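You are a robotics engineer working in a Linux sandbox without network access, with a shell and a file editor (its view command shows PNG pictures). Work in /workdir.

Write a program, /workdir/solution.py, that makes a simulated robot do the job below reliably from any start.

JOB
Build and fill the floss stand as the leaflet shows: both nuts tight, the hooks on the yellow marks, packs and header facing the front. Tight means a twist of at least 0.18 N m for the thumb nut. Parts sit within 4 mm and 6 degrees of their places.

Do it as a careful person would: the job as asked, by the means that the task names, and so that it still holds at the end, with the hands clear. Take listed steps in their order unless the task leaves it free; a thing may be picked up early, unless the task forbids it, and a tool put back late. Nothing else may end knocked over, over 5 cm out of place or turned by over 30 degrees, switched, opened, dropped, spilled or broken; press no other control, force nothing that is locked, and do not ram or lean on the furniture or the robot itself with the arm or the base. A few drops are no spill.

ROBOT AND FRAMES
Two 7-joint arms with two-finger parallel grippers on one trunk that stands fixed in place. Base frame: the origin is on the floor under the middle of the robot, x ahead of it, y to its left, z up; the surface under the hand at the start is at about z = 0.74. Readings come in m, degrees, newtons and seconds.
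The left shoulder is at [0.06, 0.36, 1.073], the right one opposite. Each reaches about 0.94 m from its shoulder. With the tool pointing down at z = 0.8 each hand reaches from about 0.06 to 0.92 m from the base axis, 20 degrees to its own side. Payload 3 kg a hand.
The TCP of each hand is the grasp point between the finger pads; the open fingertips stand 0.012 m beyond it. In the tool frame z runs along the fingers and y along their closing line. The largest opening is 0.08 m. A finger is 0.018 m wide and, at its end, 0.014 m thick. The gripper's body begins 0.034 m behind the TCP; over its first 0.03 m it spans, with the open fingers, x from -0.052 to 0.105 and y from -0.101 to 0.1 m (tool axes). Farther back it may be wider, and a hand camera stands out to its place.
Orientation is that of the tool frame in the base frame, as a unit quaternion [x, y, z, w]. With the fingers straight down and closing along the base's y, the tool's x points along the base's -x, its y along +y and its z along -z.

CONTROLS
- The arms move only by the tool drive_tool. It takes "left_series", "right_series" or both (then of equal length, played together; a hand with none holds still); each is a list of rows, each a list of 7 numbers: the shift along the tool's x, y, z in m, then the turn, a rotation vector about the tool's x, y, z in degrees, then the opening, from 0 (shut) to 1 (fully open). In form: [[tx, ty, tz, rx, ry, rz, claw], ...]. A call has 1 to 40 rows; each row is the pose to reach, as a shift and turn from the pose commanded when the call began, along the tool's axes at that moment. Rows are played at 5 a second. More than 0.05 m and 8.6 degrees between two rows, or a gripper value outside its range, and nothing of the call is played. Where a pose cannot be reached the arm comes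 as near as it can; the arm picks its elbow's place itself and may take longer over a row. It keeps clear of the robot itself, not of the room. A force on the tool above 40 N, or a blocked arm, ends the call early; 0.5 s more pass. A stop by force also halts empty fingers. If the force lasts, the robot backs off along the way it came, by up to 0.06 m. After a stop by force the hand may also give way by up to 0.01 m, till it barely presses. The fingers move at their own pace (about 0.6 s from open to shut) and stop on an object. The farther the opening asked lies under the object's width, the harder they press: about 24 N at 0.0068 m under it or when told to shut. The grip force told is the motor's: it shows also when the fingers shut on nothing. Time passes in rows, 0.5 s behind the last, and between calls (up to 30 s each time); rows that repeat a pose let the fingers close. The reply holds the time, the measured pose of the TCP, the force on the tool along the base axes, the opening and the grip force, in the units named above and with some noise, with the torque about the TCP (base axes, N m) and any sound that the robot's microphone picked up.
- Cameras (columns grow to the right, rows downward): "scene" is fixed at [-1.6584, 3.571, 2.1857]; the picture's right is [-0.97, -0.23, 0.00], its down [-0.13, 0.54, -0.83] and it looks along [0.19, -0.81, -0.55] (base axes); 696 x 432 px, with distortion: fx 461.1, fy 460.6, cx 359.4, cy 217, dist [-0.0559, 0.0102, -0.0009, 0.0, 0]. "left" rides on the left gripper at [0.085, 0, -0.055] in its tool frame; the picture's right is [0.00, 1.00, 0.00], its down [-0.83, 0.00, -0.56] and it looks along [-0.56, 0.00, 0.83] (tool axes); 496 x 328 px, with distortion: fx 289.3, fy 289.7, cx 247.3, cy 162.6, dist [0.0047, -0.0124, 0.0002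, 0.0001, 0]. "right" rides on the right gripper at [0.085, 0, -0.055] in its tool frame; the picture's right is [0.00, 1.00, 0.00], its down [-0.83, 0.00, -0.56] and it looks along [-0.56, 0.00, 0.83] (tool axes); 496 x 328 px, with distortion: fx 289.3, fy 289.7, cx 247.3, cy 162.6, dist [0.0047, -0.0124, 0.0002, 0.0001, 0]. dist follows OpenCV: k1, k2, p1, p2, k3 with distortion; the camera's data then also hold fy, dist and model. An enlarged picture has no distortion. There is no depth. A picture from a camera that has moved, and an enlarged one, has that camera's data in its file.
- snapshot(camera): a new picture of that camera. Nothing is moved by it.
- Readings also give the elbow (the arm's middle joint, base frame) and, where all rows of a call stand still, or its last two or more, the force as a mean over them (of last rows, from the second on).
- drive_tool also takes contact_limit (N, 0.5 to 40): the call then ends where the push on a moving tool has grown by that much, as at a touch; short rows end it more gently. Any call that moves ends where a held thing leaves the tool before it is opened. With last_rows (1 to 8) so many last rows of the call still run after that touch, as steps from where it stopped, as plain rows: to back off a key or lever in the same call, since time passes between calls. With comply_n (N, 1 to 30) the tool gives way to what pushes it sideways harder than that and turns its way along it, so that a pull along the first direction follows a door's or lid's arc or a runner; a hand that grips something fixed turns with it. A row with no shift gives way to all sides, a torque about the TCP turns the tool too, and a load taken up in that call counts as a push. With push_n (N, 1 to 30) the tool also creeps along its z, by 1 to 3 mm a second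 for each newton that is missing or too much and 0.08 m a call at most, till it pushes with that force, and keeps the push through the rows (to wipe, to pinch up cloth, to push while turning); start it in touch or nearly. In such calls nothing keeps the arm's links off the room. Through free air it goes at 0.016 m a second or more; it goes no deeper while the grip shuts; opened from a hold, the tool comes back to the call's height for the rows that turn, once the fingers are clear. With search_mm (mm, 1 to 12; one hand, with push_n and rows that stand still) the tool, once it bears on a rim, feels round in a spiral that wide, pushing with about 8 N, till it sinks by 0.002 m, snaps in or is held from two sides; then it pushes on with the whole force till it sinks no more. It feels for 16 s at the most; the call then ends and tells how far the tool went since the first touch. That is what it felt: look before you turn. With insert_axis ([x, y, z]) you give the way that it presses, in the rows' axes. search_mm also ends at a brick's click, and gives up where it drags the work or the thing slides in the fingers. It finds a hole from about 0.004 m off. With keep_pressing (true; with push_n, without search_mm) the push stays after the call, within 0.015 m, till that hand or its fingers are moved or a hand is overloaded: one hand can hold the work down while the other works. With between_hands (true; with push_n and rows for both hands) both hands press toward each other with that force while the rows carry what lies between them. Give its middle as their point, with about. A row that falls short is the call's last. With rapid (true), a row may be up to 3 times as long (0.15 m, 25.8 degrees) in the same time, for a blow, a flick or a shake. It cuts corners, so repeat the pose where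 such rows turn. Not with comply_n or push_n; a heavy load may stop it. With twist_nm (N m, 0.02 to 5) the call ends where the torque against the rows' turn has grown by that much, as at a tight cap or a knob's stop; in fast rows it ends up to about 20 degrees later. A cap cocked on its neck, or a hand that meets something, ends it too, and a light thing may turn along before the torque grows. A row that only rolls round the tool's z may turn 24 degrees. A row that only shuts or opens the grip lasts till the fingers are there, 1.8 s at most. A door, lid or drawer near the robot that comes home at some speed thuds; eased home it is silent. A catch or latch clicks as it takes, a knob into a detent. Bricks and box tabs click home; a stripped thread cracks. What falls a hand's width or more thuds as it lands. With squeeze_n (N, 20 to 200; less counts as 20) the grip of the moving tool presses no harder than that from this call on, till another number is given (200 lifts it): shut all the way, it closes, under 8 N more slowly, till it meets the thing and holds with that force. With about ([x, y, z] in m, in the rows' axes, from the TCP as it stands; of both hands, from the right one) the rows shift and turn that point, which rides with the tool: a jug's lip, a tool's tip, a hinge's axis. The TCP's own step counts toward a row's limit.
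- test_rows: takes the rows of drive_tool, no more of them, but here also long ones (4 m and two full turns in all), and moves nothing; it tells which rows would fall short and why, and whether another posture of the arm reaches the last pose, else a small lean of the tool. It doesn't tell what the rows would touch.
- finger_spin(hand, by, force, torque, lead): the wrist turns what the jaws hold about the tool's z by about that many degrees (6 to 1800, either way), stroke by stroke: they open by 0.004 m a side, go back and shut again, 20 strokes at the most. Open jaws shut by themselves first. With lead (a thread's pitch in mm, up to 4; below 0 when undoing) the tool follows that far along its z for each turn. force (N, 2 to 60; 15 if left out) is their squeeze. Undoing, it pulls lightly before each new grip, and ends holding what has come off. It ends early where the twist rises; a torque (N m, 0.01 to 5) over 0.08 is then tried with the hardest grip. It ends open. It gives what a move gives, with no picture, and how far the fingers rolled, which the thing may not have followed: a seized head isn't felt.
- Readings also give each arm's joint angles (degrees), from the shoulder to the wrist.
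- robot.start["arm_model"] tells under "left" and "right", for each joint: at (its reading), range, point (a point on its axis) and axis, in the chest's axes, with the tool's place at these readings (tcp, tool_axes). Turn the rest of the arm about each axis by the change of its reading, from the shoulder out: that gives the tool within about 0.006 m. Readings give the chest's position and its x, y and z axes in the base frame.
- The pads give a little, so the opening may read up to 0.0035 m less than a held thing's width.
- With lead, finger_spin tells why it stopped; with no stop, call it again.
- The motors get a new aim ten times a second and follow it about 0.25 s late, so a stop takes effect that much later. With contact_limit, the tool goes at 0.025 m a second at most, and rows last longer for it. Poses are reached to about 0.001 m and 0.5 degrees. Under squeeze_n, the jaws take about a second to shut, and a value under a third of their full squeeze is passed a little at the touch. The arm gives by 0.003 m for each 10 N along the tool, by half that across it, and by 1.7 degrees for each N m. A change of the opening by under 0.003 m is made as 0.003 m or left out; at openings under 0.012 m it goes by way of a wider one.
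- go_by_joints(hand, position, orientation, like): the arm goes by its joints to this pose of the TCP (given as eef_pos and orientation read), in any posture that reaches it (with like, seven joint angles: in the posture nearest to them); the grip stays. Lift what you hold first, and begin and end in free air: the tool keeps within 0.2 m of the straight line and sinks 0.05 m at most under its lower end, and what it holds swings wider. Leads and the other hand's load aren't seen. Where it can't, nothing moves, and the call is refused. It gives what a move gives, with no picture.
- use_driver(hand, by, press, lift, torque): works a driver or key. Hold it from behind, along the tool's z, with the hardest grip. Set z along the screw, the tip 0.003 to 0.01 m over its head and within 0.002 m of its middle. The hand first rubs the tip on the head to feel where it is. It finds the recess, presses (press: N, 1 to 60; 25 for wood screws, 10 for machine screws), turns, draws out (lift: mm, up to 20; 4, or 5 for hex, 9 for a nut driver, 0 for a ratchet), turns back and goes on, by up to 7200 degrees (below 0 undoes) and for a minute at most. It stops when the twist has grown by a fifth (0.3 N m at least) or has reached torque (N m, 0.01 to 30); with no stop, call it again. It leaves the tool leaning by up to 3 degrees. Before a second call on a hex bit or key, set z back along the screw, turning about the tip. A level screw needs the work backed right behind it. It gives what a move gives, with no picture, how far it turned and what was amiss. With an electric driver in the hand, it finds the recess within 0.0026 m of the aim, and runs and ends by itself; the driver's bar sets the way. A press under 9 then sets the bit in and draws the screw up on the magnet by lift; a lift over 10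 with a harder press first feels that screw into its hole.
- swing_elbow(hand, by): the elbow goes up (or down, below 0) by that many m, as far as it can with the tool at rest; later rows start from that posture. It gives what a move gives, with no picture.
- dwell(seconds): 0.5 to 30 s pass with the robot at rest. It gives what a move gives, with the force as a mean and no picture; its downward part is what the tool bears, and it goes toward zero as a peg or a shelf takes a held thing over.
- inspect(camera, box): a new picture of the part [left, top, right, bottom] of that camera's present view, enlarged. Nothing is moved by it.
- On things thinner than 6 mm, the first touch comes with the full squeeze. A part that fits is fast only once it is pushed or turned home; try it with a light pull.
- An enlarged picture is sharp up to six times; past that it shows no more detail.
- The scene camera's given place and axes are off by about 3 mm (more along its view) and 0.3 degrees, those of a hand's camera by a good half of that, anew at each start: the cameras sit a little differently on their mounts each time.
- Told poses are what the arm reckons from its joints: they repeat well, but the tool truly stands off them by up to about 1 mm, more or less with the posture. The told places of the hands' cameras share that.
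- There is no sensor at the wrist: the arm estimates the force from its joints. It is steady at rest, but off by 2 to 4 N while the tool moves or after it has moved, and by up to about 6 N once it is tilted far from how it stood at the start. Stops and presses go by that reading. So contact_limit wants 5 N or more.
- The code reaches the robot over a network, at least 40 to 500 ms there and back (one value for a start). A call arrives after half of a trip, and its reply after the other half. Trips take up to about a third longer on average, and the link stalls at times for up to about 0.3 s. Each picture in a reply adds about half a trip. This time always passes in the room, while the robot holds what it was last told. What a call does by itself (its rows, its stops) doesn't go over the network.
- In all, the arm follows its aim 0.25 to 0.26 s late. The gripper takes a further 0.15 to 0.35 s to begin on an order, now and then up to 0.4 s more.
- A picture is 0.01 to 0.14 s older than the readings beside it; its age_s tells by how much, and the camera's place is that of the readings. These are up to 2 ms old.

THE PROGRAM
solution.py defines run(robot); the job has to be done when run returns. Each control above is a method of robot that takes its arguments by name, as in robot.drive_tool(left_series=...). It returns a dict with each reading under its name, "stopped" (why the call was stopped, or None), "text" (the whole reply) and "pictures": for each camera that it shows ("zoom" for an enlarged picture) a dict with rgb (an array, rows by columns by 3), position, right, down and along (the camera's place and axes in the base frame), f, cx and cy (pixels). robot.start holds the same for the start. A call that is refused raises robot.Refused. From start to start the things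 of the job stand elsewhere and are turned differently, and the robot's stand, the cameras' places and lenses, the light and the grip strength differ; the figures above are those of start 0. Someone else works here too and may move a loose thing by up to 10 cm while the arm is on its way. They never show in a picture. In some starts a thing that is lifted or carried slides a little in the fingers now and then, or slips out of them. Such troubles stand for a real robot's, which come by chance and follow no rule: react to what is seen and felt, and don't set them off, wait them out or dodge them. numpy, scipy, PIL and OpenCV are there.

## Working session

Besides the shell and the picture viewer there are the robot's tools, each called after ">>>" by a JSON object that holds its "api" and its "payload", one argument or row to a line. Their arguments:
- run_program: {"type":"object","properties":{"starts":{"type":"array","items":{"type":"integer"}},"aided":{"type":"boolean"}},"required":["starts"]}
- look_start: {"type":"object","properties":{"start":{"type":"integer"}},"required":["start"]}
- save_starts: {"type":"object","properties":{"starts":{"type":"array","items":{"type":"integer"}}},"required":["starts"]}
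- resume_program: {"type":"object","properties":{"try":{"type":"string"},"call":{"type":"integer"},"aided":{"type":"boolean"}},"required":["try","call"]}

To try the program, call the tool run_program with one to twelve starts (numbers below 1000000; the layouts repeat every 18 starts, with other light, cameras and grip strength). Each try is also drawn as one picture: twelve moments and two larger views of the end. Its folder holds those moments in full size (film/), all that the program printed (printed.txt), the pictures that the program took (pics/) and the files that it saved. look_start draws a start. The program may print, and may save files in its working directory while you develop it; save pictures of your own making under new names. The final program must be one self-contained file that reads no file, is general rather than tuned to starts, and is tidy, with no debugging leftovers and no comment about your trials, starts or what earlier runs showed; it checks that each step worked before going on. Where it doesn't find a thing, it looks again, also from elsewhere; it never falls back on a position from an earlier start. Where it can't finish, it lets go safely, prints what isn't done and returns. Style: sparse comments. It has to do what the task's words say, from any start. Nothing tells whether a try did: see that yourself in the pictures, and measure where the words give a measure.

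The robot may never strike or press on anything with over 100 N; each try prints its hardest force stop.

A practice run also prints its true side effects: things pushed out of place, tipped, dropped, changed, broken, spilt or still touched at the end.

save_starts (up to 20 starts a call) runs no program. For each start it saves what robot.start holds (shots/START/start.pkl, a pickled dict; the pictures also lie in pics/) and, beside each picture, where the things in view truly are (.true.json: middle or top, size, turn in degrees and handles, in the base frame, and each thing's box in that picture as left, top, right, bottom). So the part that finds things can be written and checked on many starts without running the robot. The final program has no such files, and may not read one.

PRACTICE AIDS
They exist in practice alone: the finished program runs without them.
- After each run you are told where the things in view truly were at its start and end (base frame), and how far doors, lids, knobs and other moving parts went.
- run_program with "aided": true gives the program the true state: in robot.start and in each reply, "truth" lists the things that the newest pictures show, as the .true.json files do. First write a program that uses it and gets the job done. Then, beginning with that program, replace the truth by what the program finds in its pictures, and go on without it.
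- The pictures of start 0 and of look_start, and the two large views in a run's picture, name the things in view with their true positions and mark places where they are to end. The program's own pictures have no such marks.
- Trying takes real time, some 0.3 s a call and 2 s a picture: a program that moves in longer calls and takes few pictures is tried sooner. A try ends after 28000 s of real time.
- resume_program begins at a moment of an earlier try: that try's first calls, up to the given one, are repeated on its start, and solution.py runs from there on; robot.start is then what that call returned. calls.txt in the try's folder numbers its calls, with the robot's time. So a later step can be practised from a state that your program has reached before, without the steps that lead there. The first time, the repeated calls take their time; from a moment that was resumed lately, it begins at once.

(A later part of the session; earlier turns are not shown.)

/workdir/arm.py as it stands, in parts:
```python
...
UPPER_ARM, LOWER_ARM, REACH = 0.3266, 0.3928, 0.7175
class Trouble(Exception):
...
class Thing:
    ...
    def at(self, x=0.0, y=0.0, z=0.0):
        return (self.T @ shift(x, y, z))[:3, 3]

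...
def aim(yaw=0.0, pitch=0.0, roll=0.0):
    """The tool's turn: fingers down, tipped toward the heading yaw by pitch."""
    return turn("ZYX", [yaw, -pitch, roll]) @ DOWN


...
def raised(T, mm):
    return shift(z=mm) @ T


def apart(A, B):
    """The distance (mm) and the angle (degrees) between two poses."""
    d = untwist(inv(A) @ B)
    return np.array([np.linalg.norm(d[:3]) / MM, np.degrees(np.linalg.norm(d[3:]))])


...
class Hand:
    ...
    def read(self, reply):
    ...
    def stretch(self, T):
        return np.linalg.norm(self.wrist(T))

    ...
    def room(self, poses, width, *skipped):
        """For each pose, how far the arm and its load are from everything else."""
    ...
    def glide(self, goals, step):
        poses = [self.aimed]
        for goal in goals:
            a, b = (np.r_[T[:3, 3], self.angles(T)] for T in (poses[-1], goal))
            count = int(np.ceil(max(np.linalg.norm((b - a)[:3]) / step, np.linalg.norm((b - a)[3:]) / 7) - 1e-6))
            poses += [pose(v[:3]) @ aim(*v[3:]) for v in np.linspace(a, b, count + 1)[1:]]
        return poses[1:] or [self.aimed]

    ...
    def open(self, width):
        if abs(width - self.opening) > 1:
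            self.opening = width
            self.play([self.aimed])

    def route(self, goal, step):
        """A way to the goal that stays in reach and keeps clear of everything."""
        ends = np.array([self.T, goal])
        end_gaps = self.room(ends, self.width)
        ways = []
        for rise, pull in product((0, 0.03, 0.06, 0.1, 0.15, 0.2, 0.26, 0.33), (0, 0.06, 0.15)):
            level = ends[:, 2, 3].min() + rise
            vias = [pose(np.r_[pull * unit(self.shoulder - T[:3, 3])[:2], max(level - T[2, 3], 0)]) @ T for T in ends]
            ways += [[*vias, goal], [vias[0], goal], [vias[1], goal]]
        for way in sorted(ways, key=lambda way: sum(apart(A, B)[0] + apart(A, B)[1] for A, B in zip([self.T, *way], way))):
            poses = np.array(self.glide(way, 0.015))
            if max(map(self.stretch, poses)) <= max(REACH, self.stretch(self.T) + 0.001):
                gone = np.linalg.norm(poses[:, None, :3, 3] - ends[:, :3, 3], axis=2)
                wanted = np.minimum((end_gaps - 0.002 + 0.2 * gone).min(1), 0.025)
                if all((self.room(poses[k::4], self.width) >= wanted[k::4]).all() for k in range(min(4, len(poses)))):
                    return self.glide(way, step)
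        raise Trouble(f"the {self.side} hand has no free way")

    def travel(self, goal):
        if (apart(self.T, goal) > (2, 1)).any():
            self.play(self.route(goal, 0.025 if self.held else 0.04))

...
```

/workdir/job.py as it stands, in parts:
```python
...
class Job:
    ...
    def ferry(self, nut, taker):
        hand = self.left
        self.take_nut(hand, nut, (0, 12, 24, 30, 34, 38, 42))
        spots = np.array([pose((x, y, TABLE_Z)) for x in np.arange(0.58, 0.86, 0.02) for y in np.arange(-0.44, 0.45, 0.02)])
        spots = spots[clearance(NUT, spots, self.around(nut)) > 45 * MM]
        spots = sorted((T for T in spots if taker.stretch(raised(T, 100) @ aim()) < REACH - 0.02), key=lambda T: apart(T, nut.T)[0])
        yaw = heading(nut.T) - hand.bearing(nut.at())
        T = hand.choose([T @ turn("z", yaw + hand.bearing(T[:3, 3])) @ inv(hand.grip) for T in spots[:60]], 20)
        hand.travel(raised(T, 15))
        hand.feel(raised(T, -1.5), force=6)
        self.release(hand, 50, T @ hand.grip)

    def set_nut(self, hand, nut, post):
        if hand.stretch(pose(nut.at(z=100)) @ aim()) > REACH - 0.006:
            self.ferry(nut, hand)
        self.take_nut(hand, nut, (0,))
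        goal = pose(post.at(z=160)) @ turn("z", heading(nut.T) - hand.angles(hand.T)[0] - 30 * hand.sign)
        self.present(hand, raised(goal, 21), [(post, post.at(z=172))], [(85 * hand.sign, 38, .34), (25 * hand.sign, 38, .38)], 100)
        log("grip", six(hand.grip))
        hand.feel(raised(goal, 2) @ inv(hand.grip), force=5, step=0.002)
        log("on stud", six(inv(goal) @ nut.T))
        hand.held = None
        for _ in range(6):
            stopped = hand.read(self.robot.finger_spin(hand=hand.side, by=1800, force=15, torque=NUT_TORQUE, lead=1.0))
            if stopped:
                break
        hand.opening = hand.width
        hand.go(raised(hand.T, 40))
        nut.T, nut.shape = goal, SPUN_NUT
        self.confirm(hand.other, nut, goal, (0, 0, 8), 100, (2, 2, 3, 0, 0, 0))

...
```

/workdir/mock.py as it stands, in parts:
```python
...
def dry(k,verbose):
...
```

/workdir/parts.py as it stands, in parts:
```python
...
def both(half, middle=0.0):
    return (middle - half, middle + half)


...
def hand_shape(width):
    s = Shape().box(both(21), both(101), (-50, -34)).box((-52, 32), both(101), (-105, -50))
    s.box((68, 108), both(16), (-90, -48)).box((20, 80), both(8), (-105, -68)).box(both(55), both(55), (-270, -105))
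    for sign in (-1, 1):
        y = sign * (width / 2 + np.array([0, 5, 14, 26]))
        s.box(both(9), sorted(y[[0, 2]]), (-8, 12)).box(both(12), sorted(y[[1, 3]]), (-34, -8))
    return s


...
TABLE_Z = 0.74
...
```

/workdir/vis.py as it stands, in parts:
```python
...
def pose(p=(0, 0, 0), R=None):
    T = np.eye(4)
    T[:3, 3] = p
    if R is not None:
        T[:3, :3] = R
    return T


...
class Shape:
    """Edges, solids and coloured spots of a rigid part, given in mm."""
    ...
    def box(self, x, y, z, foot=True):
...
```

```bash
cd /workdir && cat dev.py mock.py mock_patch.py build.sh trial.py && ls runs shots | head -60
```

```text
# ---------------- development only ----------------
import pickle, time, sys, traceback
np.set_printoptions(precision=2, suppress=True, linewidth=220)
LOG = open("log.txt", "w")
def log(*a):
    print(*a, file=LOG, flush=True)
def six(T):
    d = untwist(T); return np.r_[d[:3] / MM, np.degrees(d[3:])]
class Spy:
    def __init__(s, robot):
        s.r = robot; s.start = robot.start; s.Refused = robot.Refused; s.n = 0; s.truth = {}
        if "left" not in (s.start.get("pictures") or {}):
            s.start = dict(robot.dwell(seconds=0.5))
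            s.start["pictures"] = {h: robot.snapshot(camera=h)["pictures"][h] for h in ("left", "right")}
    def __getattr__(s, name):
        f = getattr(s.r, name)
        def call(**kw):
            r = f(**kw); s.n += 1
            for t in r.get("truth", []) or []:
                s.truth[(t["name"], tuple(np.round(t["centre"], 1)))] = t
            if name in ("inspect", "snapshot"):
                return r
            side = kw.get("hand") or ("left" if "left_series" in kw else "right")
            opts = {k: v for k, v in kw.items() if not k.endswith("_series")}
            rows = kw.get(side + "_series", [])
            if name == "test_rows":
                log(s.n, name, r["text"]); return r
            o = " ".join(f"{k[:4]}={v}" for k, v in opts.items() if k != "hand")
            stop = (r["stopped"] or "").replace("the force on the tool changed by as much as was asked; the commanded pose now lies on the row's line, as far along as the tool got", "touch").replace("stopped in ", "")
            log(f"#{s.n} {name[:2]} {side[0]}{len(rows)} {o} {' '.join(f'{v*1000:.1f}' for v in r[side+'_eef_pos'])} F={' '.join(f'{v:.0f}' for v in r[side+'_ft_force'])} w={r[side+'_width']*1000:.1f}", "STOP " + stop if stop else "")
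            extra = [l for l in r["text"].split("\n") if l and not l.startswith(("time_s", "left_", "right_", "chest", "truth", "hardest", "stop")) and "joints allow" not in l]
            if extra: log("   NOTE", " | ".join(extra)[:300])
            return r
        return call
def draw(view, items):
    im = cv2.resize(view.rgb[:, :, ::-1], None, fx=2, fy=2, interpolation=cv2.INTER_CUBIC).copy()
    for shape, T, others, col in items:
        P, _, _ = view.outline(shape, T, others, gap=3.0)
        for u in view.project(P):
            cv2.circle(im, tuple(np.rint((u + 0.5) * 2 - 0.5).astype(int)), 1, col, -1)
    return im[::-1, ::-1]
_fit = fit
FITS = [0]
def fit(shape, T, views, sigma, frame=None, others=(), wide=True):
    R, q = _fit(shape, T, views, sigma, frame, others, wide)
    FITS[0] += 1
    name = next((k for k, v in globals().items() if v is shape), None) or next((k for k, v in PACKS.items() if v is shape), "?")
    f = T if frame is None else frame
    c = lambda v: " ".join(f"{x:.1f}" for x in v)
    log(f"   fit{FITS[0]} {name} q={q:.2f} d={c(((R @ inv(T) @ f)[:3,3]-f[:3,3])*1000)} r={c(six(R @ inv(T))[3:])} at={c(R[:3,3]*1000)}")
    for k, v in enumerate(views):
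        cv2.imwrite(f"fit{FITS[0]:03d}_{k}.jpg", draw(v, [(shape, R, others, (0, 0, 255))]))
    pickle.dump((name, shape.__dict__, T, [(dict(rgb=v.rgb, f=v.f, cx=v.centre[0], cy=v.centre[1]), v.T, [(s.__dict__, B) for s, B in v.blockers]) for v in views], sigma, frame, [(s.__dict__, B) for s, B in others], R), open(f"fit{FITS[0]:03d}.pkl", "wb"))
    return R, q
_run = run
def run(robot):
    t0 = time.process_time()
    try:
        (globals().get("trial") or _run)(Spy(robot))
    except Exception:
        e = sys.exc_info(); m = f"CRASH {e[1]!r} " + " > ".join(f"{f.name}:{f.line[:60]}" for f in traceback.extract_tb(e[2])[1:][-5:]); log(m); print(m[:200])
    log("cpu", time.process_time() - t0)
"""kinematic dry run of the job on the 18 layouts: python3 mock.py [layouts]"""
import sys,glob,json,pickle,traceback,time
import numpy as np
src=''.join(open(f).read() for f in ('vis.py','parts.py','arm.py','job.py'))
def layout(k):
    T={}
    ts=[]
    for f in glob.glob(f'shots/{k}/pics/*.true.json'):
        d=json.load(open(f)); ts+=d if isinstance(d,list) else d.get('things',d)
    for f in glob.glob(f'runs/00[78]_start{k+18}/data.pkl'):
        d=pickle.load(open(f,'rb')); ts+=d['start']
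    for t in ts:
        l=T.setdefault(t['name'],[])
        if all(np.linalg.norm(np.subtract(t['centre'],u['centre']))>0.01 for u in l): l.append(t)
    return T
def elbow(h,T):
    S=np.array([.06,.36 if h=='left' else -.36,1.073]);d=T[:3,3]-.207*T[:3,2]-S;p=d-d@T[:3,2]*T[:3,2];d=d-.088*p/np.linalg.norm(p)
    L=min(np.linalg.norm(d),.7185);u=d/np.linalg.norm(d);a=(.3266**2-.3928**2+L*L)/2/L;up=np.array([0,0,1])-u[2]*u
    return S+a*u+np.sqrt(.3266**2-a*a)*up/np.linalg.norm(up)
def dry(k,verbose):
    G={'log':(lambda *a:None),'six':(lambda T:0),'draw':lambda *a:np.zeros((2,2,3),np.uint8)};exec(src,G);g=type('g',(),G)
    pose,turn,shift,inv=(G[n] for n in('pose','turn','shift','inv'))
    L=layout(k)
    def P(n,off=0,i=0):
        t=L[n][i];return pose((*t['centre'][:2],.74))@turn('z',t['yaw']+90)@shift(off)
    if 'post block' not in L:
        c=np.mean([t['centre'] for t in L['stand post']],0);L['post block']=[dict(centre=c,yaw=L['stand post'][0]['yaw'])]
    L.setdefault('header holder',L['header card'])
    known={id(G['POST_BLOCK']):[P('post block')],id(G['HOOK_HOLDER']):[P('hook holder',12)],id(G['NUT']):[P('thumb nut',0,i) for i in(0,1)],
      id(G['PACK_HOLDER']):[P('pack holder')],id(G['BASE']):[P('stand base',40)],id(G['BAR']):[P('cross bar')]}
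    G['search']=lambda shape,view,h,xs,ys,yaws,count=1:[(.9,T) for T in known.get(id(shape),[P('header holder')])][:count]
    G['fit']=lambda shape,T,*a,**k:(T,1.0)
    Rot=G['Rotation'];G['cv2'].imwrite=lambda *a:0
    class R:
        Refused=RuntimeError;calls=0;pics=0
        def __init__(s):
            st=pickle.load(open(f'shots/{k}/start.pkl','rb'))
            s.T={h:pose(st[h+'_eef_pos'],Rot.from_quat(st[h+'_orientation']).as_matrix()) for h in('left','right')};s.w=dict(left=.08,right=.08)
            s.start=s.reply();s.start['pictures']={h:s.pic(h) for h in s.T}
        def reply(s,**kw):
            r=dict(stopped=None,text='');s.calls+=1
            for h,T in s.T.items():
                r.update({h+'_eef_pos':T[:3,3],h+'_orientation':Rot.from_matrix(T[:3,:3]).as_quat(),h+'_elbow':elbow(h,T),h+'_width':s.w[h],h+'_ft_force':[0,0,0],h+'_ft_torque':[0,0,0],h+'_joint angles':[0]*7})
            return {**r,**kw}
        def pic(s,h):
            C=s.T[h]@G['MOUNT'];s.pics+=1
            return dict(rgb=np.full((324,496,3),100,np.uint8),position=C[:3,3],right=C[:3,0],down=C[:3,1],along=C[:3,2],f=289,cx=247,cy=162)
        def inspect(s,camera,box): return dict(pictures=dict(zoom=s.pic(camera)))
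        def drive_tool(s,left_series=None,right_series=None,**kw):
            h='left' if left_series else 'right';rows=left_series or right_series;prev=np.eye(4)
            hand=getattr(J[0],h)
            for r in rows:
                D=G['twist'](np.r_[r[:3],np.radians(r[3:6])]);d,a=G['apart'](prev,D);prev=D
                assert d<=50 and a<=8.6,(d,a)
                st=hand.stretch(s.T[h]@D)
                assert st<0.7185,('stretch',h,st)
            s.T[h]=s.T[h]@D;s.w[h]=max(r[6]*.08,WIDTH[0])
            if verbose:print(h[0],len(rows),(s.T[h][:3,3]*1000).round(),hand.angles(s.T[h]).round(),'st',round(st,3),kw or '')
            return s.reply()
        def __getattr__(s,n): return lambda **kw:s.reply()
    J=[];WIDTH=[0.002]
    init=G['Job'].__init__
    def hook(self,robot): J.append(self);init(self,robot)
    G['Job'].__init__=hook
    r=R();t0=time.time()
    if 'mock_patch' in globals(): mock_patch(G,r,WIDTH)
    try: G['run'](r);print(k,'ok',r.calls,r.pics,round(time.time()-t0))
    except Exception as e:
        tb=traceback.extract_tb(e.__traceback__);print(k,repr(e),[f'{f.name}:{src.splitlines()[f.lineno-1].strip()[:70]}' for f in tb if f.filename=='<string>'][1:][-4:-1])
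try: exec(open('mock_patch.py').read())
except FileNotFoundError: pass
ks=[int(a) for a in sys.argv[1:]]
for k in ks or range(18): dry(k,len(ks)==1)
def mock_patch(G,r,WIDTH):
    take=G['Job'].take
    def t(self,hand,part,grasp,point,field,sigma,thickness,*a,**k):
        WIDTH[0]=thickness/1000;return take(self,hand,part,grasp,point,field,sigma,thickness,*a,**k)
    G['Job'].take=t
    n=[0]
    def lookup(self,maps,layers,P):
        n[0]+=1;return np.array([[0,1,0, 1,0, 1][(n[0]-1)%6]])
    G['View'].lookup=lookup
    H=G['Hand'];route,choose=H.route,H.choose
    def who(h,T):
        sh=G['hand_shape'](h.width)
        if h.held: sh.add(h.held.shape,h.grip)
        ar=[(t.name,t.shape,t.T) for t in h.things if t is not h.held]+[('otherhand',*h.other.body()),('otherarm',G['FOREARM'],h.other.forearm(h.other.T))]
        o=[(round(G['clearance'](s,[P],[(a,b)])[0]*1000),w,n) for n,a,b in ar for w,s,P in(('hand',sh,T),('arm',G['FOREARM'],h.forearm(T)))]
        return (T[:3,3]*1000).round(),h.angles(T).round(),round(h.stretch(T),4),sorted(o)[:3]
    def r2(h,goal,step):
        try: return route(h,goal,step)
        except G['Trouble']: print('  from',*who(h,h.T));print('  to',*who(h,goal));print('  other',(h.other.T[:3,3]*1000).round());raise
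    def c2(h,poses,*a):
        try: return choose(h,poses,*a)
        except G['Trouble']:
            for T in sorted(poses,key=h.stretch)[:8]: print('  ',*who(h,T),h.reaches(T),G['apply'](T,G['hand_shape'](h.width).dots)[:,2].min().round(4))
            raise
    H.route,H.choose=r2,c2
#!/bin/bash
# build.sh [dev [trial.py]]
cd /workdir
cat vis.py parts.py arm.py job.py > solution.py
if [ "$1" = dev ]; then cat dev.py $2 >> solution.py; fi
python3 -c "import ast;ast.parse(open('solution.py').read())" && wc -l solution.py

def trial(robot):
    job = Job(robot)
    job.survey()
    for post, y in zip(job.posts, (-125, 125)):
        post.T = job.base.T @ shift(0, y, 8)
    r = robot.r.test_rows(right_series=[[-0.5,0,0,0,0,0,1]]); log(r)
    r = robot.r.test_rows(right_series=[[-0.05,0,0,0,0,0,1]]); log(r)
    job.set_bar()
    job.park(job.right)
    job.nuts.sort(key=lambda nut: -nut.at()[0])
    job.set_nut(job.left, job.nuts[0], job.posts[1])
    job.set_nut(job.right, job.nuts[1], job.posts[0])
    job.park(job.right)
runs:
002_start1
003_start1
004_start1
005_start1
006_start1
007_start20
008_start18
008_start19
008_start21
008_start22
008_start23
008_start24
008_start25
008_start26
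008_start27
008_start28
008_start29
008_start30
009_start1
010_start1
011_start1
012_start1
013_start1
014_start1

shots:
0
1
10
11
12
13
14
15
16
17
2
3
4
5
6
7
8
9
```

View /workdir/start0/pics/000_scene.png

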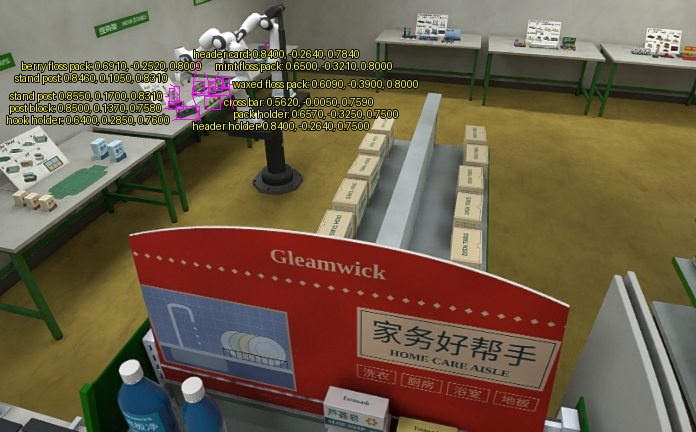

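```bash
cd /workdir && cat m2.py && cat body.py | head -50 && ls runs/014_start1 | head -80 && ls v
```

```text
import sys,cv2,numpy as np,os
# m2.py ncols scale files -> v/a.png
n=int(sys.argv[1]);sc=float(sys.argv[2]);ims=[]
for f in sys.argv[3:]:
    a=cv2.imread(f)
    if '/pics/' in f and 'scene' not in f: a=a[::-1,::-1].copy()
    a=cv2.resize(a,(int(496*sc),int(324*sc)),interpolation=cv2.INTER_AREA)
    cv2.putText(a,os.path.basename(f)[:-4],(4,14),0,0.5,(255,0,0),1);ims.append(a)
while len(ims)%n: ims.append(ims[0]*0)
cv2.imwrite('v/a.png',np.vstack([np.hstack(ims[i:i+n]) for i in range(0,len(ims),n)]))
def run(robot):
    b=Bot(robot)
    out={}
    def z(h,box,name):
        r=robot.inspect(camera=h,box=box); out[name]={k:v for k,v in r.items() if k!='text'}
    b.move('left',[0.555,0.28,1.135],ori(0,0),hold=1)
    b.move('right',[0.555,-0.28,1.135],ori(0,0),hold=1)
    for h in ('left','right'):
        z(h,[0,0,496,328],h+'_over')
        z(h,[70,225,190,328],h+'_f0');z(h,[310,225,430,328],h+'_f1')
    b.move('left',[0.5,0.4,1.135],ori(0,0))
    b.move('right',[0.52,-0.03,1.12],ori(0,-5),hold=1)
    z('right',[0,0,496,328],'mid')
    b.move('right',[0.72,-0.05,1.12],ori(10,22),hold=1)
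    z('right',[0,0,496,328],'leaf')
    L=find(out['leaf'],'leaflet')
    if L:
        c=np.array(L[0]['centre']); Rl=rz(L[0]['yaw']+90)
        r=zoom_at(b,'right',c+Rl@[0,0.05,-0.04],0.28,'leafz')
    out['start']=robot.start['truth']
    pickle.dump(out,open('data.pkl','wb'))
calls.txt
film
film.png
fit001.pkl
fit001_0.jpg
fit001_1.jpg
fit002.pkl
fit002_0.jpg
fit002_1.jpg
fit003.pkl
fit003_0.jpg
fit004.pkl
fit004_0.jpg
fit005.pkl
fit005_0.jpg
fit006.pkl
fit006_0.jpg
fit007.pkl
fit007_0.jpg
fit008.pkl
fit008_0.jpg
fit009.pkl
fit009_0.jpg
fit010.pkl
fit010_0.jpg
fit011.pkl
fit011_0.jpg
fit012.pkl
fit012_0.jpg
fit013.pkl
fit013_0.jpg
fit014.pkl
fit014_0.jpg
fit015.pkl
fit015_0.jpg
fit016.pkl
fit016_0.jpg
fit017.pkl
fit017_0.jpg
fit017_1.jpg
fit017_2.jpg
fit017_3.jpg
fit018.pkl
fit018_0.jpg
fit019.pkl
fit019_0.jpg
fit020.pkl
fit020_0.jpg
fit021.pkl
fit021_0.jpg
fit022.pkl
fit022_0.jpg
fit022_1.jpg
fit022_2.jpg
fit022_3.jpg
fit023.pkl
fit023_0.jpg
fit024.pkl
fit024_0.jpg
fit025.pkl
fit025_0.jpg
fit026.pkl
fit026_0.jpg
fit027.pkl
fit027_0.jpg
fit028.pkl
fit028_0.jpg
fit029.pkl
fit029_0.jpg
fit030.pkl
fit030_0.jpg
fit031.pkl
fit031_0.jpg
fit031_1.jpg
fit032.pkl
fit032_0.jpg
fit033.pkl
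fit033_0.jpg
fit034.pkl
fit034_0.jpg
a.png
all.txt
b.png
c.png
m1.txt
st0.png
st1.png
st2.png
```

```bash
cd /workdir && ls runs/014_start1/pics | head -50; ls runs/014_start1/film; ls runs/006_start1/pics | head -60; (timeout 500 python3 mock.py 1 | tail -12)
```

```text
107_left.json
107_left.png
108_right.json
108_right.png
112_zoom.json
112_zoom.png
113_zoom.json
113_zoom.png
116_zoom.json
116_zoom.png
117_zoom.json
117_zoom.png
118_zoom.json
118_zoom.png
119_zoom.json
119_zoom.png
123_zoom.json
123_zoom.png
130_zoom.json
130_zoom.png
132_zoom.json
132_zoom.png
141_zoom.json
141_zoom.png
142_zoom.json
142_zoom.png
144_zoom.json
144_zoom.png
145_zoom.json
145_zoom.png
150_zoom.json
150_zoom.png
151_zoom.json
151_zoom.png
153_zoom.json
153_zoom.png
154_zoom.json
154_zoom.png
161_zoom.json
161_zoom.png
169_zoom.json
169_zoom.png
172_zoom.json
172_zoom.png
190_zoom.json
190_zoom.png
192_zoom.json
192_zoom.png
202_zoom.json
202_zoom.png
00_121s.png
01_137s.png
02_155s.png
03_174s.png
04_194s.png
05_225s.png
06_268s.png
07_297s.png
08_331s.png
09_384s.png
10_521s.png
11_562s.png
000_left.json
000_left.png
000_right.json
000_right.png
000_scene.json
000_scene.png
002_zoom.json
002_zoom.png
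003_zoom.json
003_zoom.png
004_zoom.json
004_zoom.png
005_zoom.json
005_zoom.png
006_zoom.json
006_zoom.png
008_zoom.json
008_zoom.png
011_zoom.json
011_zoom.png
013_zoom.json
013_zoom.png
016_zoom.json
016_zoom.png
018_zoom.json
018_zoom.png
020_zoom.json
020_zoom.png
023_zoom.json
023_zoom.png
024_zoom.json
024_zoom.png
025_zoom.json
025_zoom.png
027_zoom.json
027_zoom.png
028_zoom.json
028_zoom.png
029_zoom.json
029_zoom.png
032_zoom.json
032_zoom.png
033_zoom.json
033_zoom.png
034_zoom.json
034_zoom.png
036_zoom.json
036_zoom.png
037_zoom.json
037_zoom.png
038_zoom.json
038_zoom.png
041_zoom.json
041_zoom.png
042_zoom.json
042_zoom.png
043_zoom.json
043_zoom.png
045_zoom.json
045_zoom.png
l 8 [ 520.  400. 1080.] [ 0. -0. -0.] st 0.431 
l 1 [ 520.  400. 1080.] [ 0. -0. -0.] st 0.431 
r 15 [ 520. -400. 1080.] [ 0. -0. -0.] st 0.431 
   [935. 316. 761.] [-3. 42.  0.] 0.7067 [(-14, 'hand', 'post block'), (8, 'arm', 'hook'), (10, 'arm', 'hook')] True 0.724
   [935. 316. 761.] [-183.  -42.    0.] 0.7067 [(-13, 'hand', 'post block'), (8, 'arm', 'hook'), (10, 'arm', 'hook')] True 0.7457
   [935. 317. 761.] [-18.  42.   0.] 0.7082 [(-14, 'arm', 'hook'), (-4, 'hand', 'post block'), (-3, 'arm', 'hook holder')] True 0.724
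   [935. 317. 761.] [-198.  -42.    0.] 0.7082 [(-14, 'arm', 'hook'), (-13, 'hand', 'post block'), (-3, 'arm', 'hook holder')] False 0.7457
   [935. 315. 761.] [12. 42.  0.] 0.7082 [(-18, 'arm', 'hook'), (-18, 'hand', 'post block'), (-6, 'arm', 'hook holder')] True 0.724
   [935. 315. 761.] [-168.  -42.    0.] 0.7082 [(-18, 'arm', 'hook'), (-6, 'arm', 'hook holder'), (-6, 'hand', 'post block')] True 0.7457
   [936. 316. 760.] [-3. 38. -0.] 0.7098 [(-11, 'hand', 'post block'), (11, 'hand', 'nut'), (23, 'arm', 'hook')] True 0.7318
   [936. 316. 760.] [-183.  -38.    0.] 0.7098 [(-8, 'hand', 'post block'), (11, 'hand', 'nut'), (23, 'arm', 'hook')] True 0.7455
1 Trouble('the left hand cannot get there') ['ferry:self.take_nut(hand, nut, (0, 12, 24, 30, 34, 38, 42))', 'take_nut:T = hand.choose(grasps, 15, nut)', 'c2:if R is not None:']
```

```bash
cd /workdir && python3 m2.py 3 1 runs/014_start1/pics/141_zoom.png runs/014_start1/pics/144_zoom.png runs/014_start1/pics/153_zoom.png runs/006_start1/pics/041_zoom.png runs/006_start1/pics/043_zoom.png runs/006_start1/pics/045_zoom.png; python3 -c "
import cv2
a=cv2.imread('runs/014_start1/film/11_562s.png');print(a.shape)"; ls runs/004_start1/pics runs/005_start1/pics runs/009_start1/pics | grep -v json | tr '\n' ' '
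```

```text
(400, 640, 3)
runs/004_start1/pics: 000_left.png 000_right.png 000_scene.png 003_right.png 004_zoom.png 005_zoom.png 006_zoom.png 008_zoom.png 009_zoom.png 010_zoom.png 011_zoom.png 012_zoom.png 013_zoom.png 015_right.png 016_zoom.png 019_right.png 020_zoom.png 023_right.png 024_zoom.png 027_right.png 028_zoom.png 030_right.png 031_zoom.png 035_left.png 036_zoom.png 039_left.png 040_zoom.png 041_zoom.png 045_left.png 046_zoom.png 047_zoom.png 049_left.png 050_zoom.png  runs/005_start1/pics: 000_left.png 000_right.png 000_scene.png 004_left.png 005_zoom.png 007_left.png 008_zoom.png 011_zoom.png 013_zoom.png 014_zoom.png 015_right.png 016_zoom.png 019_left.png 021_left.png 022_zoom.png  runs/009_start1/pics: 000_left.png 000_right.png 000_scene.png 001_left.png 
```

View /workdir/runs/014_start1/film.png

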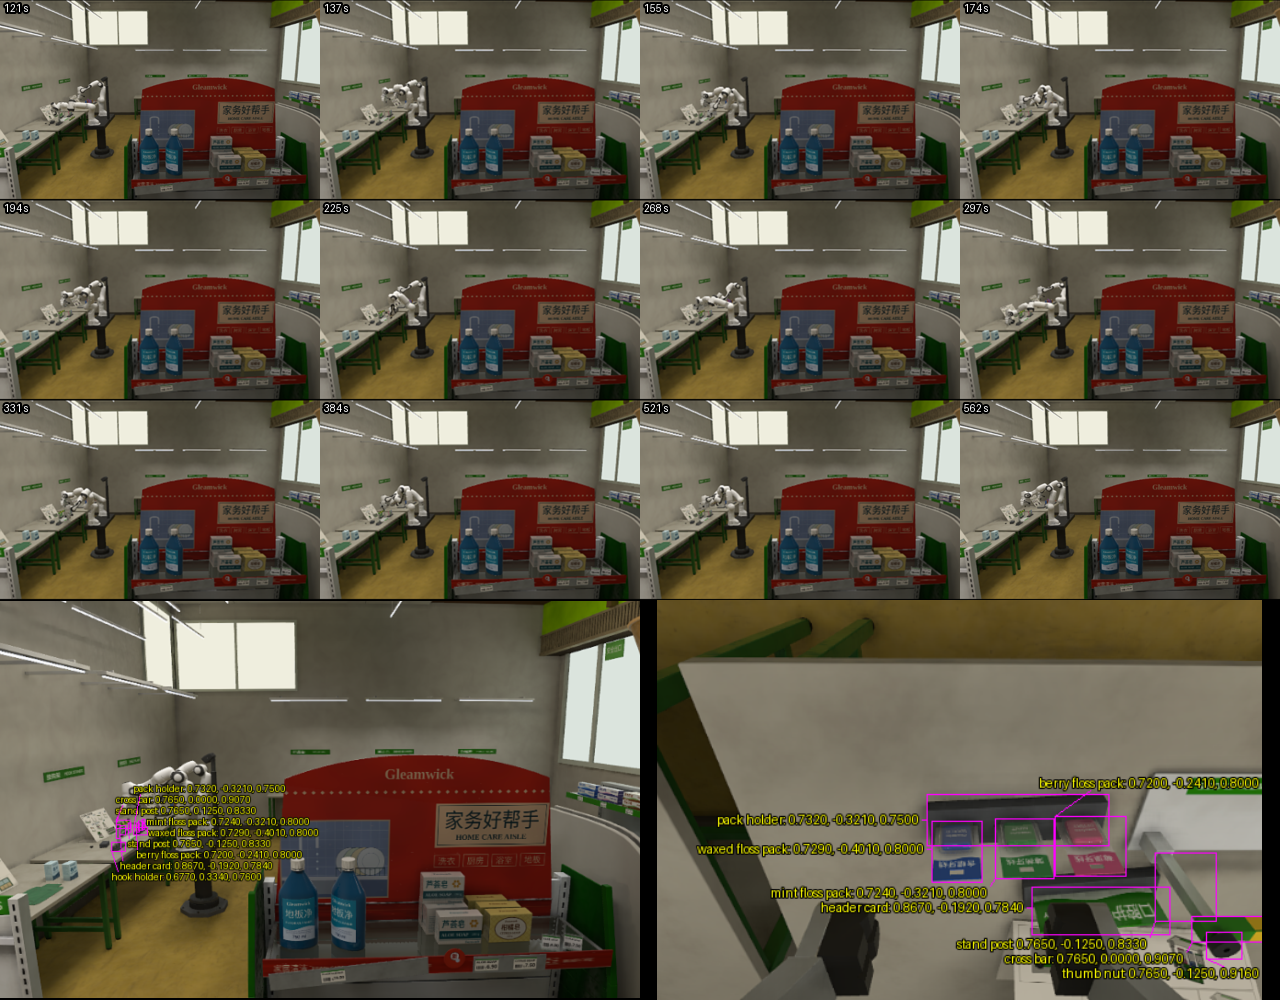

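```bash
cd /workdir && python3 m2.py 3 1 runs/005_start1/pics/{004_left,007_left,015_right,019_left,021_left,022_zoom}.png
```

```text
(no output)
```

View /workdir/v/a.png

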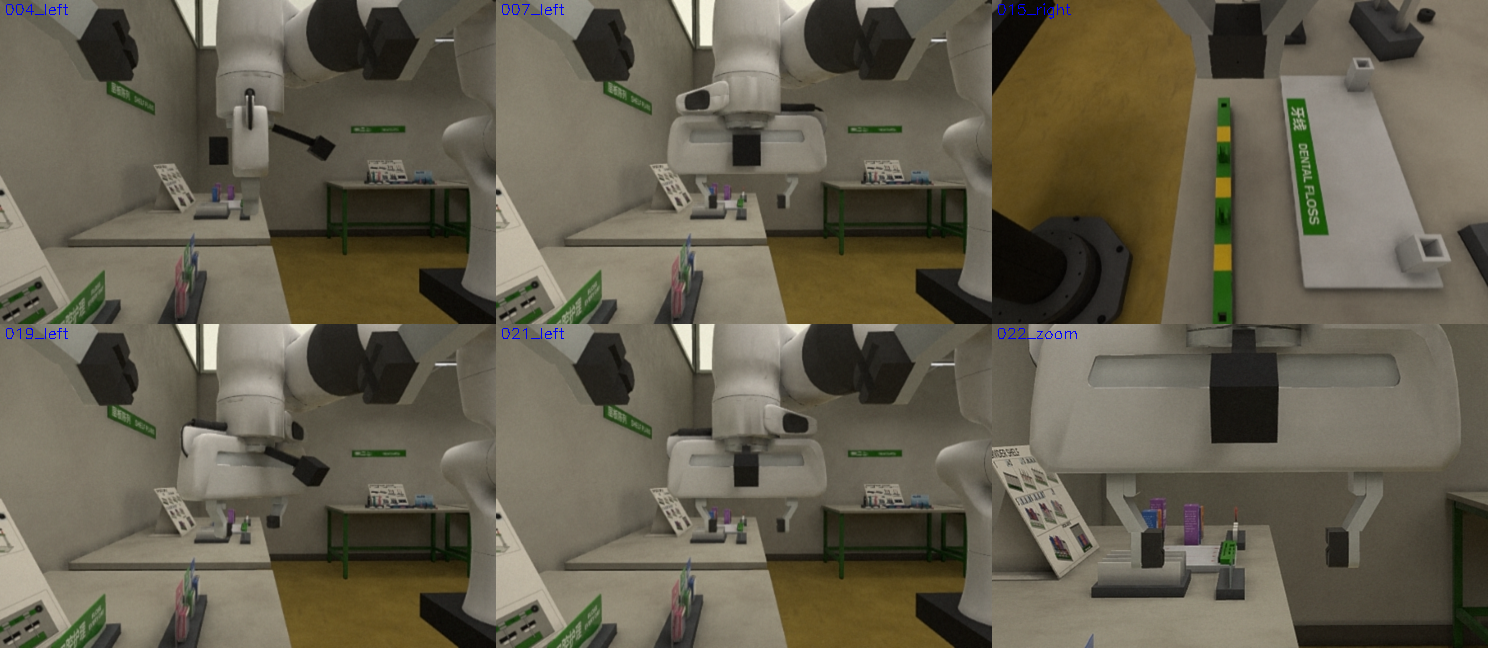

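```bash
cd /workdir && python3 - <<'E'
s=open('parts.py').read()
s=s.replace("""    s = Shape().box(both(21), both(101), (-50, -34)).box((-52, 32), both(101), (-105, -50))
""","""    s = Shape().box(both(21), both(101), (-60, -34)).box(both(29), both(101), (-105, -60)).box((-52, -20), both(18), (-90, -50))
""")
open('parts.py','w').write(s)
E
(for k in 0 1 2 3 4 5 6 7 8; do python3 mock.py $k $k 2>&1 | head -12 | awk '!s[$0]++' | cut -c1-260 & [ $((k%2)) = 1 ] && wait; done; wait) > v/m1.txt 2>&1; cat v/m1.txt | head -70
```

```text
  from [ 641. -338.  887.] [59. 15. -1.] 0.4641 [(14, 'hand', 'pack holder'), (24, 'hand', 'pack'), (24, 'hand', 'pack')]
  to [664.  56. 908.] [92. 15. -7.] 0.5992 [(6, 'hand', 'hook'), (15, 'hand', 'hook'), (20, 'hand', 'bar')]
  other [ 520.  400. 1080.]
0 Trouble('the right hand has no free way') ['present:hand.travel(hover @ inv(hand.grip))', 'travel:self.play(self.route(goal, 0.025 if self.held else 0.04))', 'r2:def pose(p=(0, 0, 0), R=None):']
1 ok 214 75 23
1 ok 214 75 24
  from [580. 220. 847.] [48. -0. -0.] 0.6912 [(20, 'hand', 'otherhand'), (32, 'arm', 'otherhand'), (50, 'arm', 'bar')]
  to [580. 220. 808.] [48. -0.  0.] 0.6934 [(28, 'hand', 'hook'), (37, 'hand', 'otherhand'), (40, 'hand', 'nut')]
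  other [ 520.  400. 1080.]
3 Trouble('the right hand has no free way') ['take:hand.travel(part.T @ lean @ grasp @ shift(z=-50))', 'travel:self.play(self.route(goal, 0.025 if self.held else 0.04))', 'r2:def pose(p=(0, 0, 0), R=None):']
2 ok 213 75 25
2 ok 213 75 24
  from [580. 220. 848.] [48. -0.  0.] 0.6912 [(20, 'hand', 'otherhand'), (32, 'arm', 'otherhand'), (50, 'arm', 'bar')]
  to [580. 220. 808.] [48. -0.  0.] 0.6934 [(31, 'hand', 'hook'), (37, 'hand', 'otherhand'), (40, 'hand', 'nut')]
  other [ 520.  400. 1080.]
5 Trouble('the right hand has no free way') ['take:hand.travel(part.T @ lean @ grasp @ shift(z=-50))', 'travel:self.play(self.route(goal, 0.025 if self.held else 0.04))', 'r2:def pose(p=(0, 0, 0), R=None):']
  from [580. 220. 847.] [48. -0. -0.] 0.6912 [(20, 'hand', 'otherhand'), (32, 'arm', 'otherhand'), (50, 'arm', 'bar')]
  to [580. 220. 808.] [48. -0.  0.] 0.6934 [(32, 'hand', 'hook'), (37, 'hand', 'otherhand'), (40, 'hand', 'nut')]
  other [ 520.  400. 1080.]
4 Trouble('the right hand has no free way') ['take:hand.travel(part.T @ lean @ grasp @ shift(z=-50))', 'travel:self.play(self.route(goal, 0.025 if self.held else 0.04))', 'r2:def pose(p=(0, 0, 0), R=None):']
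6 ok 203 73 23
6 ok 203 73 24
7 ok 204 73 24
7 ok 204 73 25
  from [ 627. -322.  887.] [68. 15. -1.] 0.4559 [(14, 'hand', 'pack holder'), (24, 'hand', 'pack'), (24, 'hand', 'pack')]
  to [664.  56. 908.] [92. 15. -7.] 0.5992 [(6, 'hand', 'hook'), (15, 'hand', 'hook'), (20, 'hand', 'bar')]
  other [ 520.  400. 1080.]
8 Trouble('the right hand has no free way') ['present:hand.travel(hover @ inv(hand.grip))', 'travel:self.play(self.route(goal, 0.025 if self.held else 0.04))', 'r2:def pose(p=(0, 0, 0), R=None):']
```

```bash
cd /workdir && python3 - <<'E'
s=open('arm.py').read()
a=s.index('        for way in sorted(ways, key=lambda way: sum(')
b=s.index('    def travel(self, goal):')
s=s[:a]+'''        best, best_gap = None, 0.004
        for way in sorted(ways, key=lambda way: sum(apart(A, B).sum() for A, B in zip([self.T, *way], way))):
            poses = np.array(self.glide(way, 0.015))
            if max(map(self.stretch, poses)) > max(REACH, self.stretch(self.T) + 0.001):
                continue
            # Near its ends the way cannot be roomier than they are.
            near = (end_gaps - 0.002 + 0.2 * np.linalg.norm(poses[:, None, :3, 3] - ends[:, :3, 3], axis=2)).min(1)
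            gap = 1.0
            for k in range(min(4, len(poses))):
                if gap > best_gap:
                    gaps = self.room(poses[k::4], self.width)
                    gap = gaps[gaps < near[k::4]].min(initial=gap)
            if gap > best_gap:
                best, best_gap = way, gap
            if best_gap > 0.022:
                break
        if best is None:
            raise Trouble(f"the {self.side} hand has no free way")
        return self.glide(best, step)

'''+s[b:]
open('arm.py','w').write(s)
s=open('job.py').read()
s=s.replace("key=lambda T: apart(T, nut.T)[0])","key=lambda T: apart(T, pose((0.6, 0.06 * taker.sign, TABLE_Z)))[0])")
open('job.py','w').write(s)
s=open('mock.py').read()
s=s.replace("for k in ks or range(18): dry(k,len(ks)==1)","for k in ks or range(18): dry(k,len(ks)==1);sys.stdout.flush()")
open('mock.py','w').write(s)
E
cat > mockall.sh <<'E'
#!/bin/bash
cd /workdir; export OMP_NUM_THREADS=1 OPENBLAS_NUM_THREADS=1
python3 mock.py 0 2 4 6 8 10 12 14 16 > v/m1.txt 2>&1 &
python3 mock.py 1 3 5 7 9 11 13 15 17 > v/m2.txt 2>&1; wait
cat v/m1.txt v/m2.txt | cut -c1-230 | head -60
E
chmod +x mockall.sh; ./mockall.sh
```

```text
0 ok 205 73 27
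2 ok 215 75 30
4 ok 203 73 25
6 ok 204 73 25
8 ok 217 75 29
10 ok 214 75 27
Traceback (most recent call last):
  File "/workdir/mock.py", line 73, in <module>
    for k in ks or range(18): dry(k,len(ks)==1);sys.stdout.flush()
                              ~~~^^^^^^^^^^^^^^
  File "/workdir/mock.py", line 30, in dry
    id(G['PACK_HOLDER']):[P('pack holder')],id(G['BASE']):[P('stand base',40)],id(G['BAR']):[P('cross bar')]}
                                                           ~^^^^^^^^^^^^^^^^^
  File "/workdir/mock.py", line 25, in P
    t=L[n][i];return pose((*t['centre'][:2],.74))@turn('z',t['yaw']+90)@shift(off)
      ~^^^
KeyError: 'stand base'
1 ok 214 75 25
3 ok 214 75 26
5 ok 203 73 26
7 ok 204 73 26
9 ok 215 75 26
11 ok 215 75 27
   [857. 305. 758.] [-4. -0.  0.] 0.7191 [(11, 'hand', 'nut'), (15, 'hand', 'post block'), (48, 'hand', 'hook')] False 0.7455
   [857. 305. 758.] [-184.   -0.    0.] 0.7191 [(11, 'hand', 'nut'), (15, 'hand', 'post block'), (50, 'arm', 'bar')] False 0.7455
   [857. 305. 758.] [-24.  -0.   0.] 0.7191 [(11, 'hand', 'nut'), (31, 'hand', 'post block'), (50, 'arm', 'bar')] False 0.7455
   [857. 305. 758.] [-204.   -0.    0.] 0.7191 [(11, 'hand', 'nut'), (29, 'hand', 'post block'), (50, 'arm', 'bar')] False 0.7455
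   [857. 305. 758.] [-44.  -0.   0.] 0.7191 [(11, 'hand', 'nut'), (31, 'hand', 'post block'), (36, 'hand', 'nut')] False 0.7455
   [857. 305. 758.] [-224.   -0.    0.] 0.7191 [(11, 'hand', 'nut'), (29, 'hand', 'post block'), (36, 'hand', 'nut')] False 0.7455
   [857. 305. 758.] [-64.  -0.   0.] 0.7191 [(11, 'hand', 'nut'), (31, 'hand', 'post block'), (36, 'hand', 'nut')] False 0.7455
   [857. 305. 758.] [116.  -0.   0.] 0.7191 [(11, 'hand', 'nut'), (29, 'hand', 'post block'), (36, 'hand', 'nut')] False 0.7455
13 Trouble('the left hand cannot get there') ['set_nut:self.take_nut(hand, nut, (0,))', 'take_nut:T = hand.choose(grasps, 15, nut)', 'c2:if R is not None:']
15 ok 205 73 25
   [858. 350. 758.] [-1. -0.  0.] 0.7183 [(11, 'hand', 'nut'), (30, 'hand', 'nut'), (35, 'hand', 'post block')] False 0.7455
   [858. 350. 758.] [-181.   -0.    0.] 0.7183 [(11, 'hand', 'nut'), (30, 'hand', 'nut'), (35, 'hand', 'post block')] False 0.7455
   [858. 350. 758.] [-21.  -0.   0.] 0.7183 [(11, 'hand', 'nut'), (35, 'hand', 'post block'), (42, 'hand', 'nut')] False 0.7455
   [858. 350. 758.] [-201.   -0.    0.] 0.7183 [(11, 'hand', 'nut'), (35, 'hand', 'post block'), (42, 'hand', 'nut')] False 0.7455
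   [858. 350. 758.] [-41.  -0.   0.] 0.7183 [(11, 'hand', 'nut'), (49, 'hand', 'nut'), (50, 'arm', 'bar')] False 0.7455
   [858. 350. 758.] [-221.   -0.    0.] 0.7183 [(11, 'hand', 'nut'), (50, 'arm', 'bar'), (50, 'arm', 'base')] False 0.7455
   [858. 350. 758.] [-61.  -0.   0.] 0.7183 [(11, 'hand', 'nut'), (49, 'hand', 'nut'), (50, 'arm', 'bar')] False 0.7455
   [858. 350. 758.] [119.  -0.   0.] 0.7183 [(11, 'hand', 'nut'), (50, 'arm', 'bar'), (50, 'arm', 'base')] False 0.7455
17 Trouble('the left hand cannot get there') ['set_nut:self.take_nut(hand, nut, (0,))', 'take_nut:T = hand.choose(grasps, 15, nut)', 'c2:if R is not None:']
```

```bash
cd /workdir && python3 - <<'E'
s=open('job.py').read()
s=s.replace("if hand.stretch(pose(nut.at(z=100)) @ aim()) > REACH - 0.006:","if hand.stretch(pose(nut.at(z=17)) @ aim()) > REACH - 0.008:")
s=s.replace("taker.stretch(raised(T, 100) @ aim()) < REACH - 0.02","taker.stretch(raised(T, 17) @ aim()) < REACH - 0.02")
open('job.py','w').write(s)
s=open('mock.py').read()
s=s.replace("    L.setdefault('header holder'","    L.setdefault('stand base',[dict(centre=[.725,0,.76],yaw=-90)])\n    L.setdefault('header holder'")
open('mock.py','w').write(s)
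E
export OMP_NUM_THREADS=1; python3 mock.py 12 14 16 | cut -c1-200 & python3 mock.py 13 17 | cut -c1-200; wait; ./build.sh dev
```

```text
13 ok 214 75 30
17 ok 215 75 27
12 ok 216 75 28
14 ok 203 73 26
16 ok 215 75 29
1007 solution.py
```

>>> {"api": "run_program", "payload": {
  "starts": [1,6],
  "aided": true
}}

```text
start 1: the program ran to its end; ended at 105 s after 69 calls; force stops 0; side effects: hs post0 is still touched; picture: runs/015_start1/film.png
truly, at the start (base frame, m): stand post middle [0.833, 0.29, 0.831], turned -78.0 degrees; stand post middle [0.847, 0.225, 0.831], turned -78.0 degrees; cross bar middle [0.582, -0.051, 0.759], turned -88.0 degrees; display hook middle [0.648, 0.394, 0.78], turned -88.0 degrees; display hook middle [0.65, 0.332, 0.78], turned -88.0 degrees; display hook middle [0.653, 0.27, 0.78], turned -88.0 degrees; mint floss pack middle [0.724, -0.321, 0.8], turned -87.0 degrees; waxed floss pack middle [0.729, -0.401, 0.8], turned -87.0 degrees; berry floss pack middle [0.72, -0.241, 0.8], turned -87.0 degrees; header card middle [0.867, -0.192, 0.784], turned -83.0 degrees; thumb nut middle [0.938, 0.316, 0.748], turned -64.0 degrees; thumb nut middle [0.823, 0.41, 0.748], turned -91.0 degrees; hook holder middle [0.677, 0.333, 0.76], turned -88.0 degrees; pack holder middle [0.732, -0.321, 0.75], turned -87.0 degrees; post block middle [0.84, 0.257, 0.758], turned -78.0 degrees; stand base middle [0.725, 0.0, 0.764], turned -90.0 degrees
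truly, at the end (base frame, m): stand post middle [0.765, 0.124, 0.834], turned -180.0 degrees; stand post middle [0.765, -0.125, 0.834], turned -180.0 degrees; cross bar middle [0.582, -0.051, 0.759], turned -88.0 degrees; display hook middle [0.648, 0.394, 0.78], turned -88.0 degrees; display hook middle [0.65, 0.332, 0.78], turned -88.0 degrees; display hook middle [0.653, 0.27, 0.78], turned -88.0 degrees; berry floss pack middle [0.72, -0.241, 0.8], turned -87.0 degrees; header card middle [0.867, -0.192, 0.784], turned -83.0 degrees; thumb nut middle [0.938, 0.316, 0.748], turned -64.0 degrees; thumb nut middle [0.823, 0.41, 0.748], turned -91.0 degrees; stand base middle [0.725, 0.0, 0.764], turned -90.0 degrees; post block middle [0.84, 0.257, 0.758], turned -78.0 degrees; hook holder middle [0.677, 0.333, 0.76], turned -88.0 degrees; header holder middle [0.867, -0.192, 0.75], turned -83.0 degrees; leaflet middle [1.068, -0.102, 0.873], turned -95.0 degrees
CRASH Trouble('the post did not go home') run:job.set_post(post, y) > set_post:self.lower(hand, goal) > lower:raise Trouble(f"the {hand.held.name} did not go home")

start 6: the program ran to its end; ended at 31 s after 22 calls; force stops 0; side effects: none; picture: runs/015_start6/film.png
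truly, at the start (base frame, m): stand post middle [0.919, 0.235, 0.831], turned -113.0 degrees; stand post middle [0.893, 0.174, 0.831], turned -113.0 degrees; cross bar middle [0.588, -0.016, 0.759], turned -78.0 degrees; display hook middle [0.599, 0.351, 0.78], turned -75.0 degrees; display hook middle [0.615, 0.291, 0.78], turned -75.0 degrees; display hook middle [0.631, 0.231, 0.78], turned -75.0 degrees; mint floss pack middle [0.622, -0.332, 0.8], turned -110.0 degrees; waxed floss pack middle [0.594, -0.407, 0.8], turned -110.0 degrees; berry floss pack middle [0.65, -0.257, 0.8], turned -110.0 degrees; header card middle [0.797, -0.32, 0.784], turned -81.0 degrees; thumb nut middle [0.762, 0.43, 0.748], turned -114.0 degrees; thumb nut middle [0.748, 0.325, 0.748], turned -62.0 degrees; pack holder middle [0.63, -0.335, 0.75], turned -110.0 degrees; hook holder middle [0.641, 0.298, 0.76], turned -75.0 degrees; header holder middle [0.797, -0.32, 0.75], turned -81.0 degrees; stand base middle [0.725, 0.0, 0.764], turned -90.0 degrees
truly, at the end (base frame, m): stand post middle [0.919, 0.235, 0.831], turned -113.0 degrees; stand post middle [0.788, -0.068, 0.834], turned -166.0 degrees; cross bar middle [0.588, -0.016, 0.759], turned -78.0 degrees; display hook middle [0.599, 0.351, 0.78], turned -75.0 degrees; display hook middle [0.615, 0.291, 0.78], turned -75.0 degrees; display hook middle [0.631, 0.231, 0.78], turned -75.0 degrees; mint floss pack middle [0.622, -0.332, 0.8], turned -110.0 degrees; waxed floss pack middle [0.594, -0.407, 0.8], turned -110.0 degrees; berry floss pack middle [0.65, -0.257, 0.8], turned -110.0 degrees; header card middle [0.797, -0.32, 0.784], turned -81.0 degrees; thumb nut middle [0.762, 0.43, 0.748], turned -114.0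 degrees; thumb nut middle [0.748, 0.325, 0.748], turned -62.0 degrees; stand base middle [0.725, 0.0, 0.764], turned -90.0 degrees; header holder middle [0.797, -0.32, 0.75], turned -81.0 degrees; leaflet middle [1.062, -0.115, 0.873], turned -100.0 degrees; pack holder middle [0.63, -0.335, 0.75], turned -110.0 degrees
CRASH Trouble('the left hand was held up: stopped in row 16 (left hand): the held thing left the tool; the commanded pose is now the measured one') run:job.set_post(post, y) > set_post:self.present(ha
```

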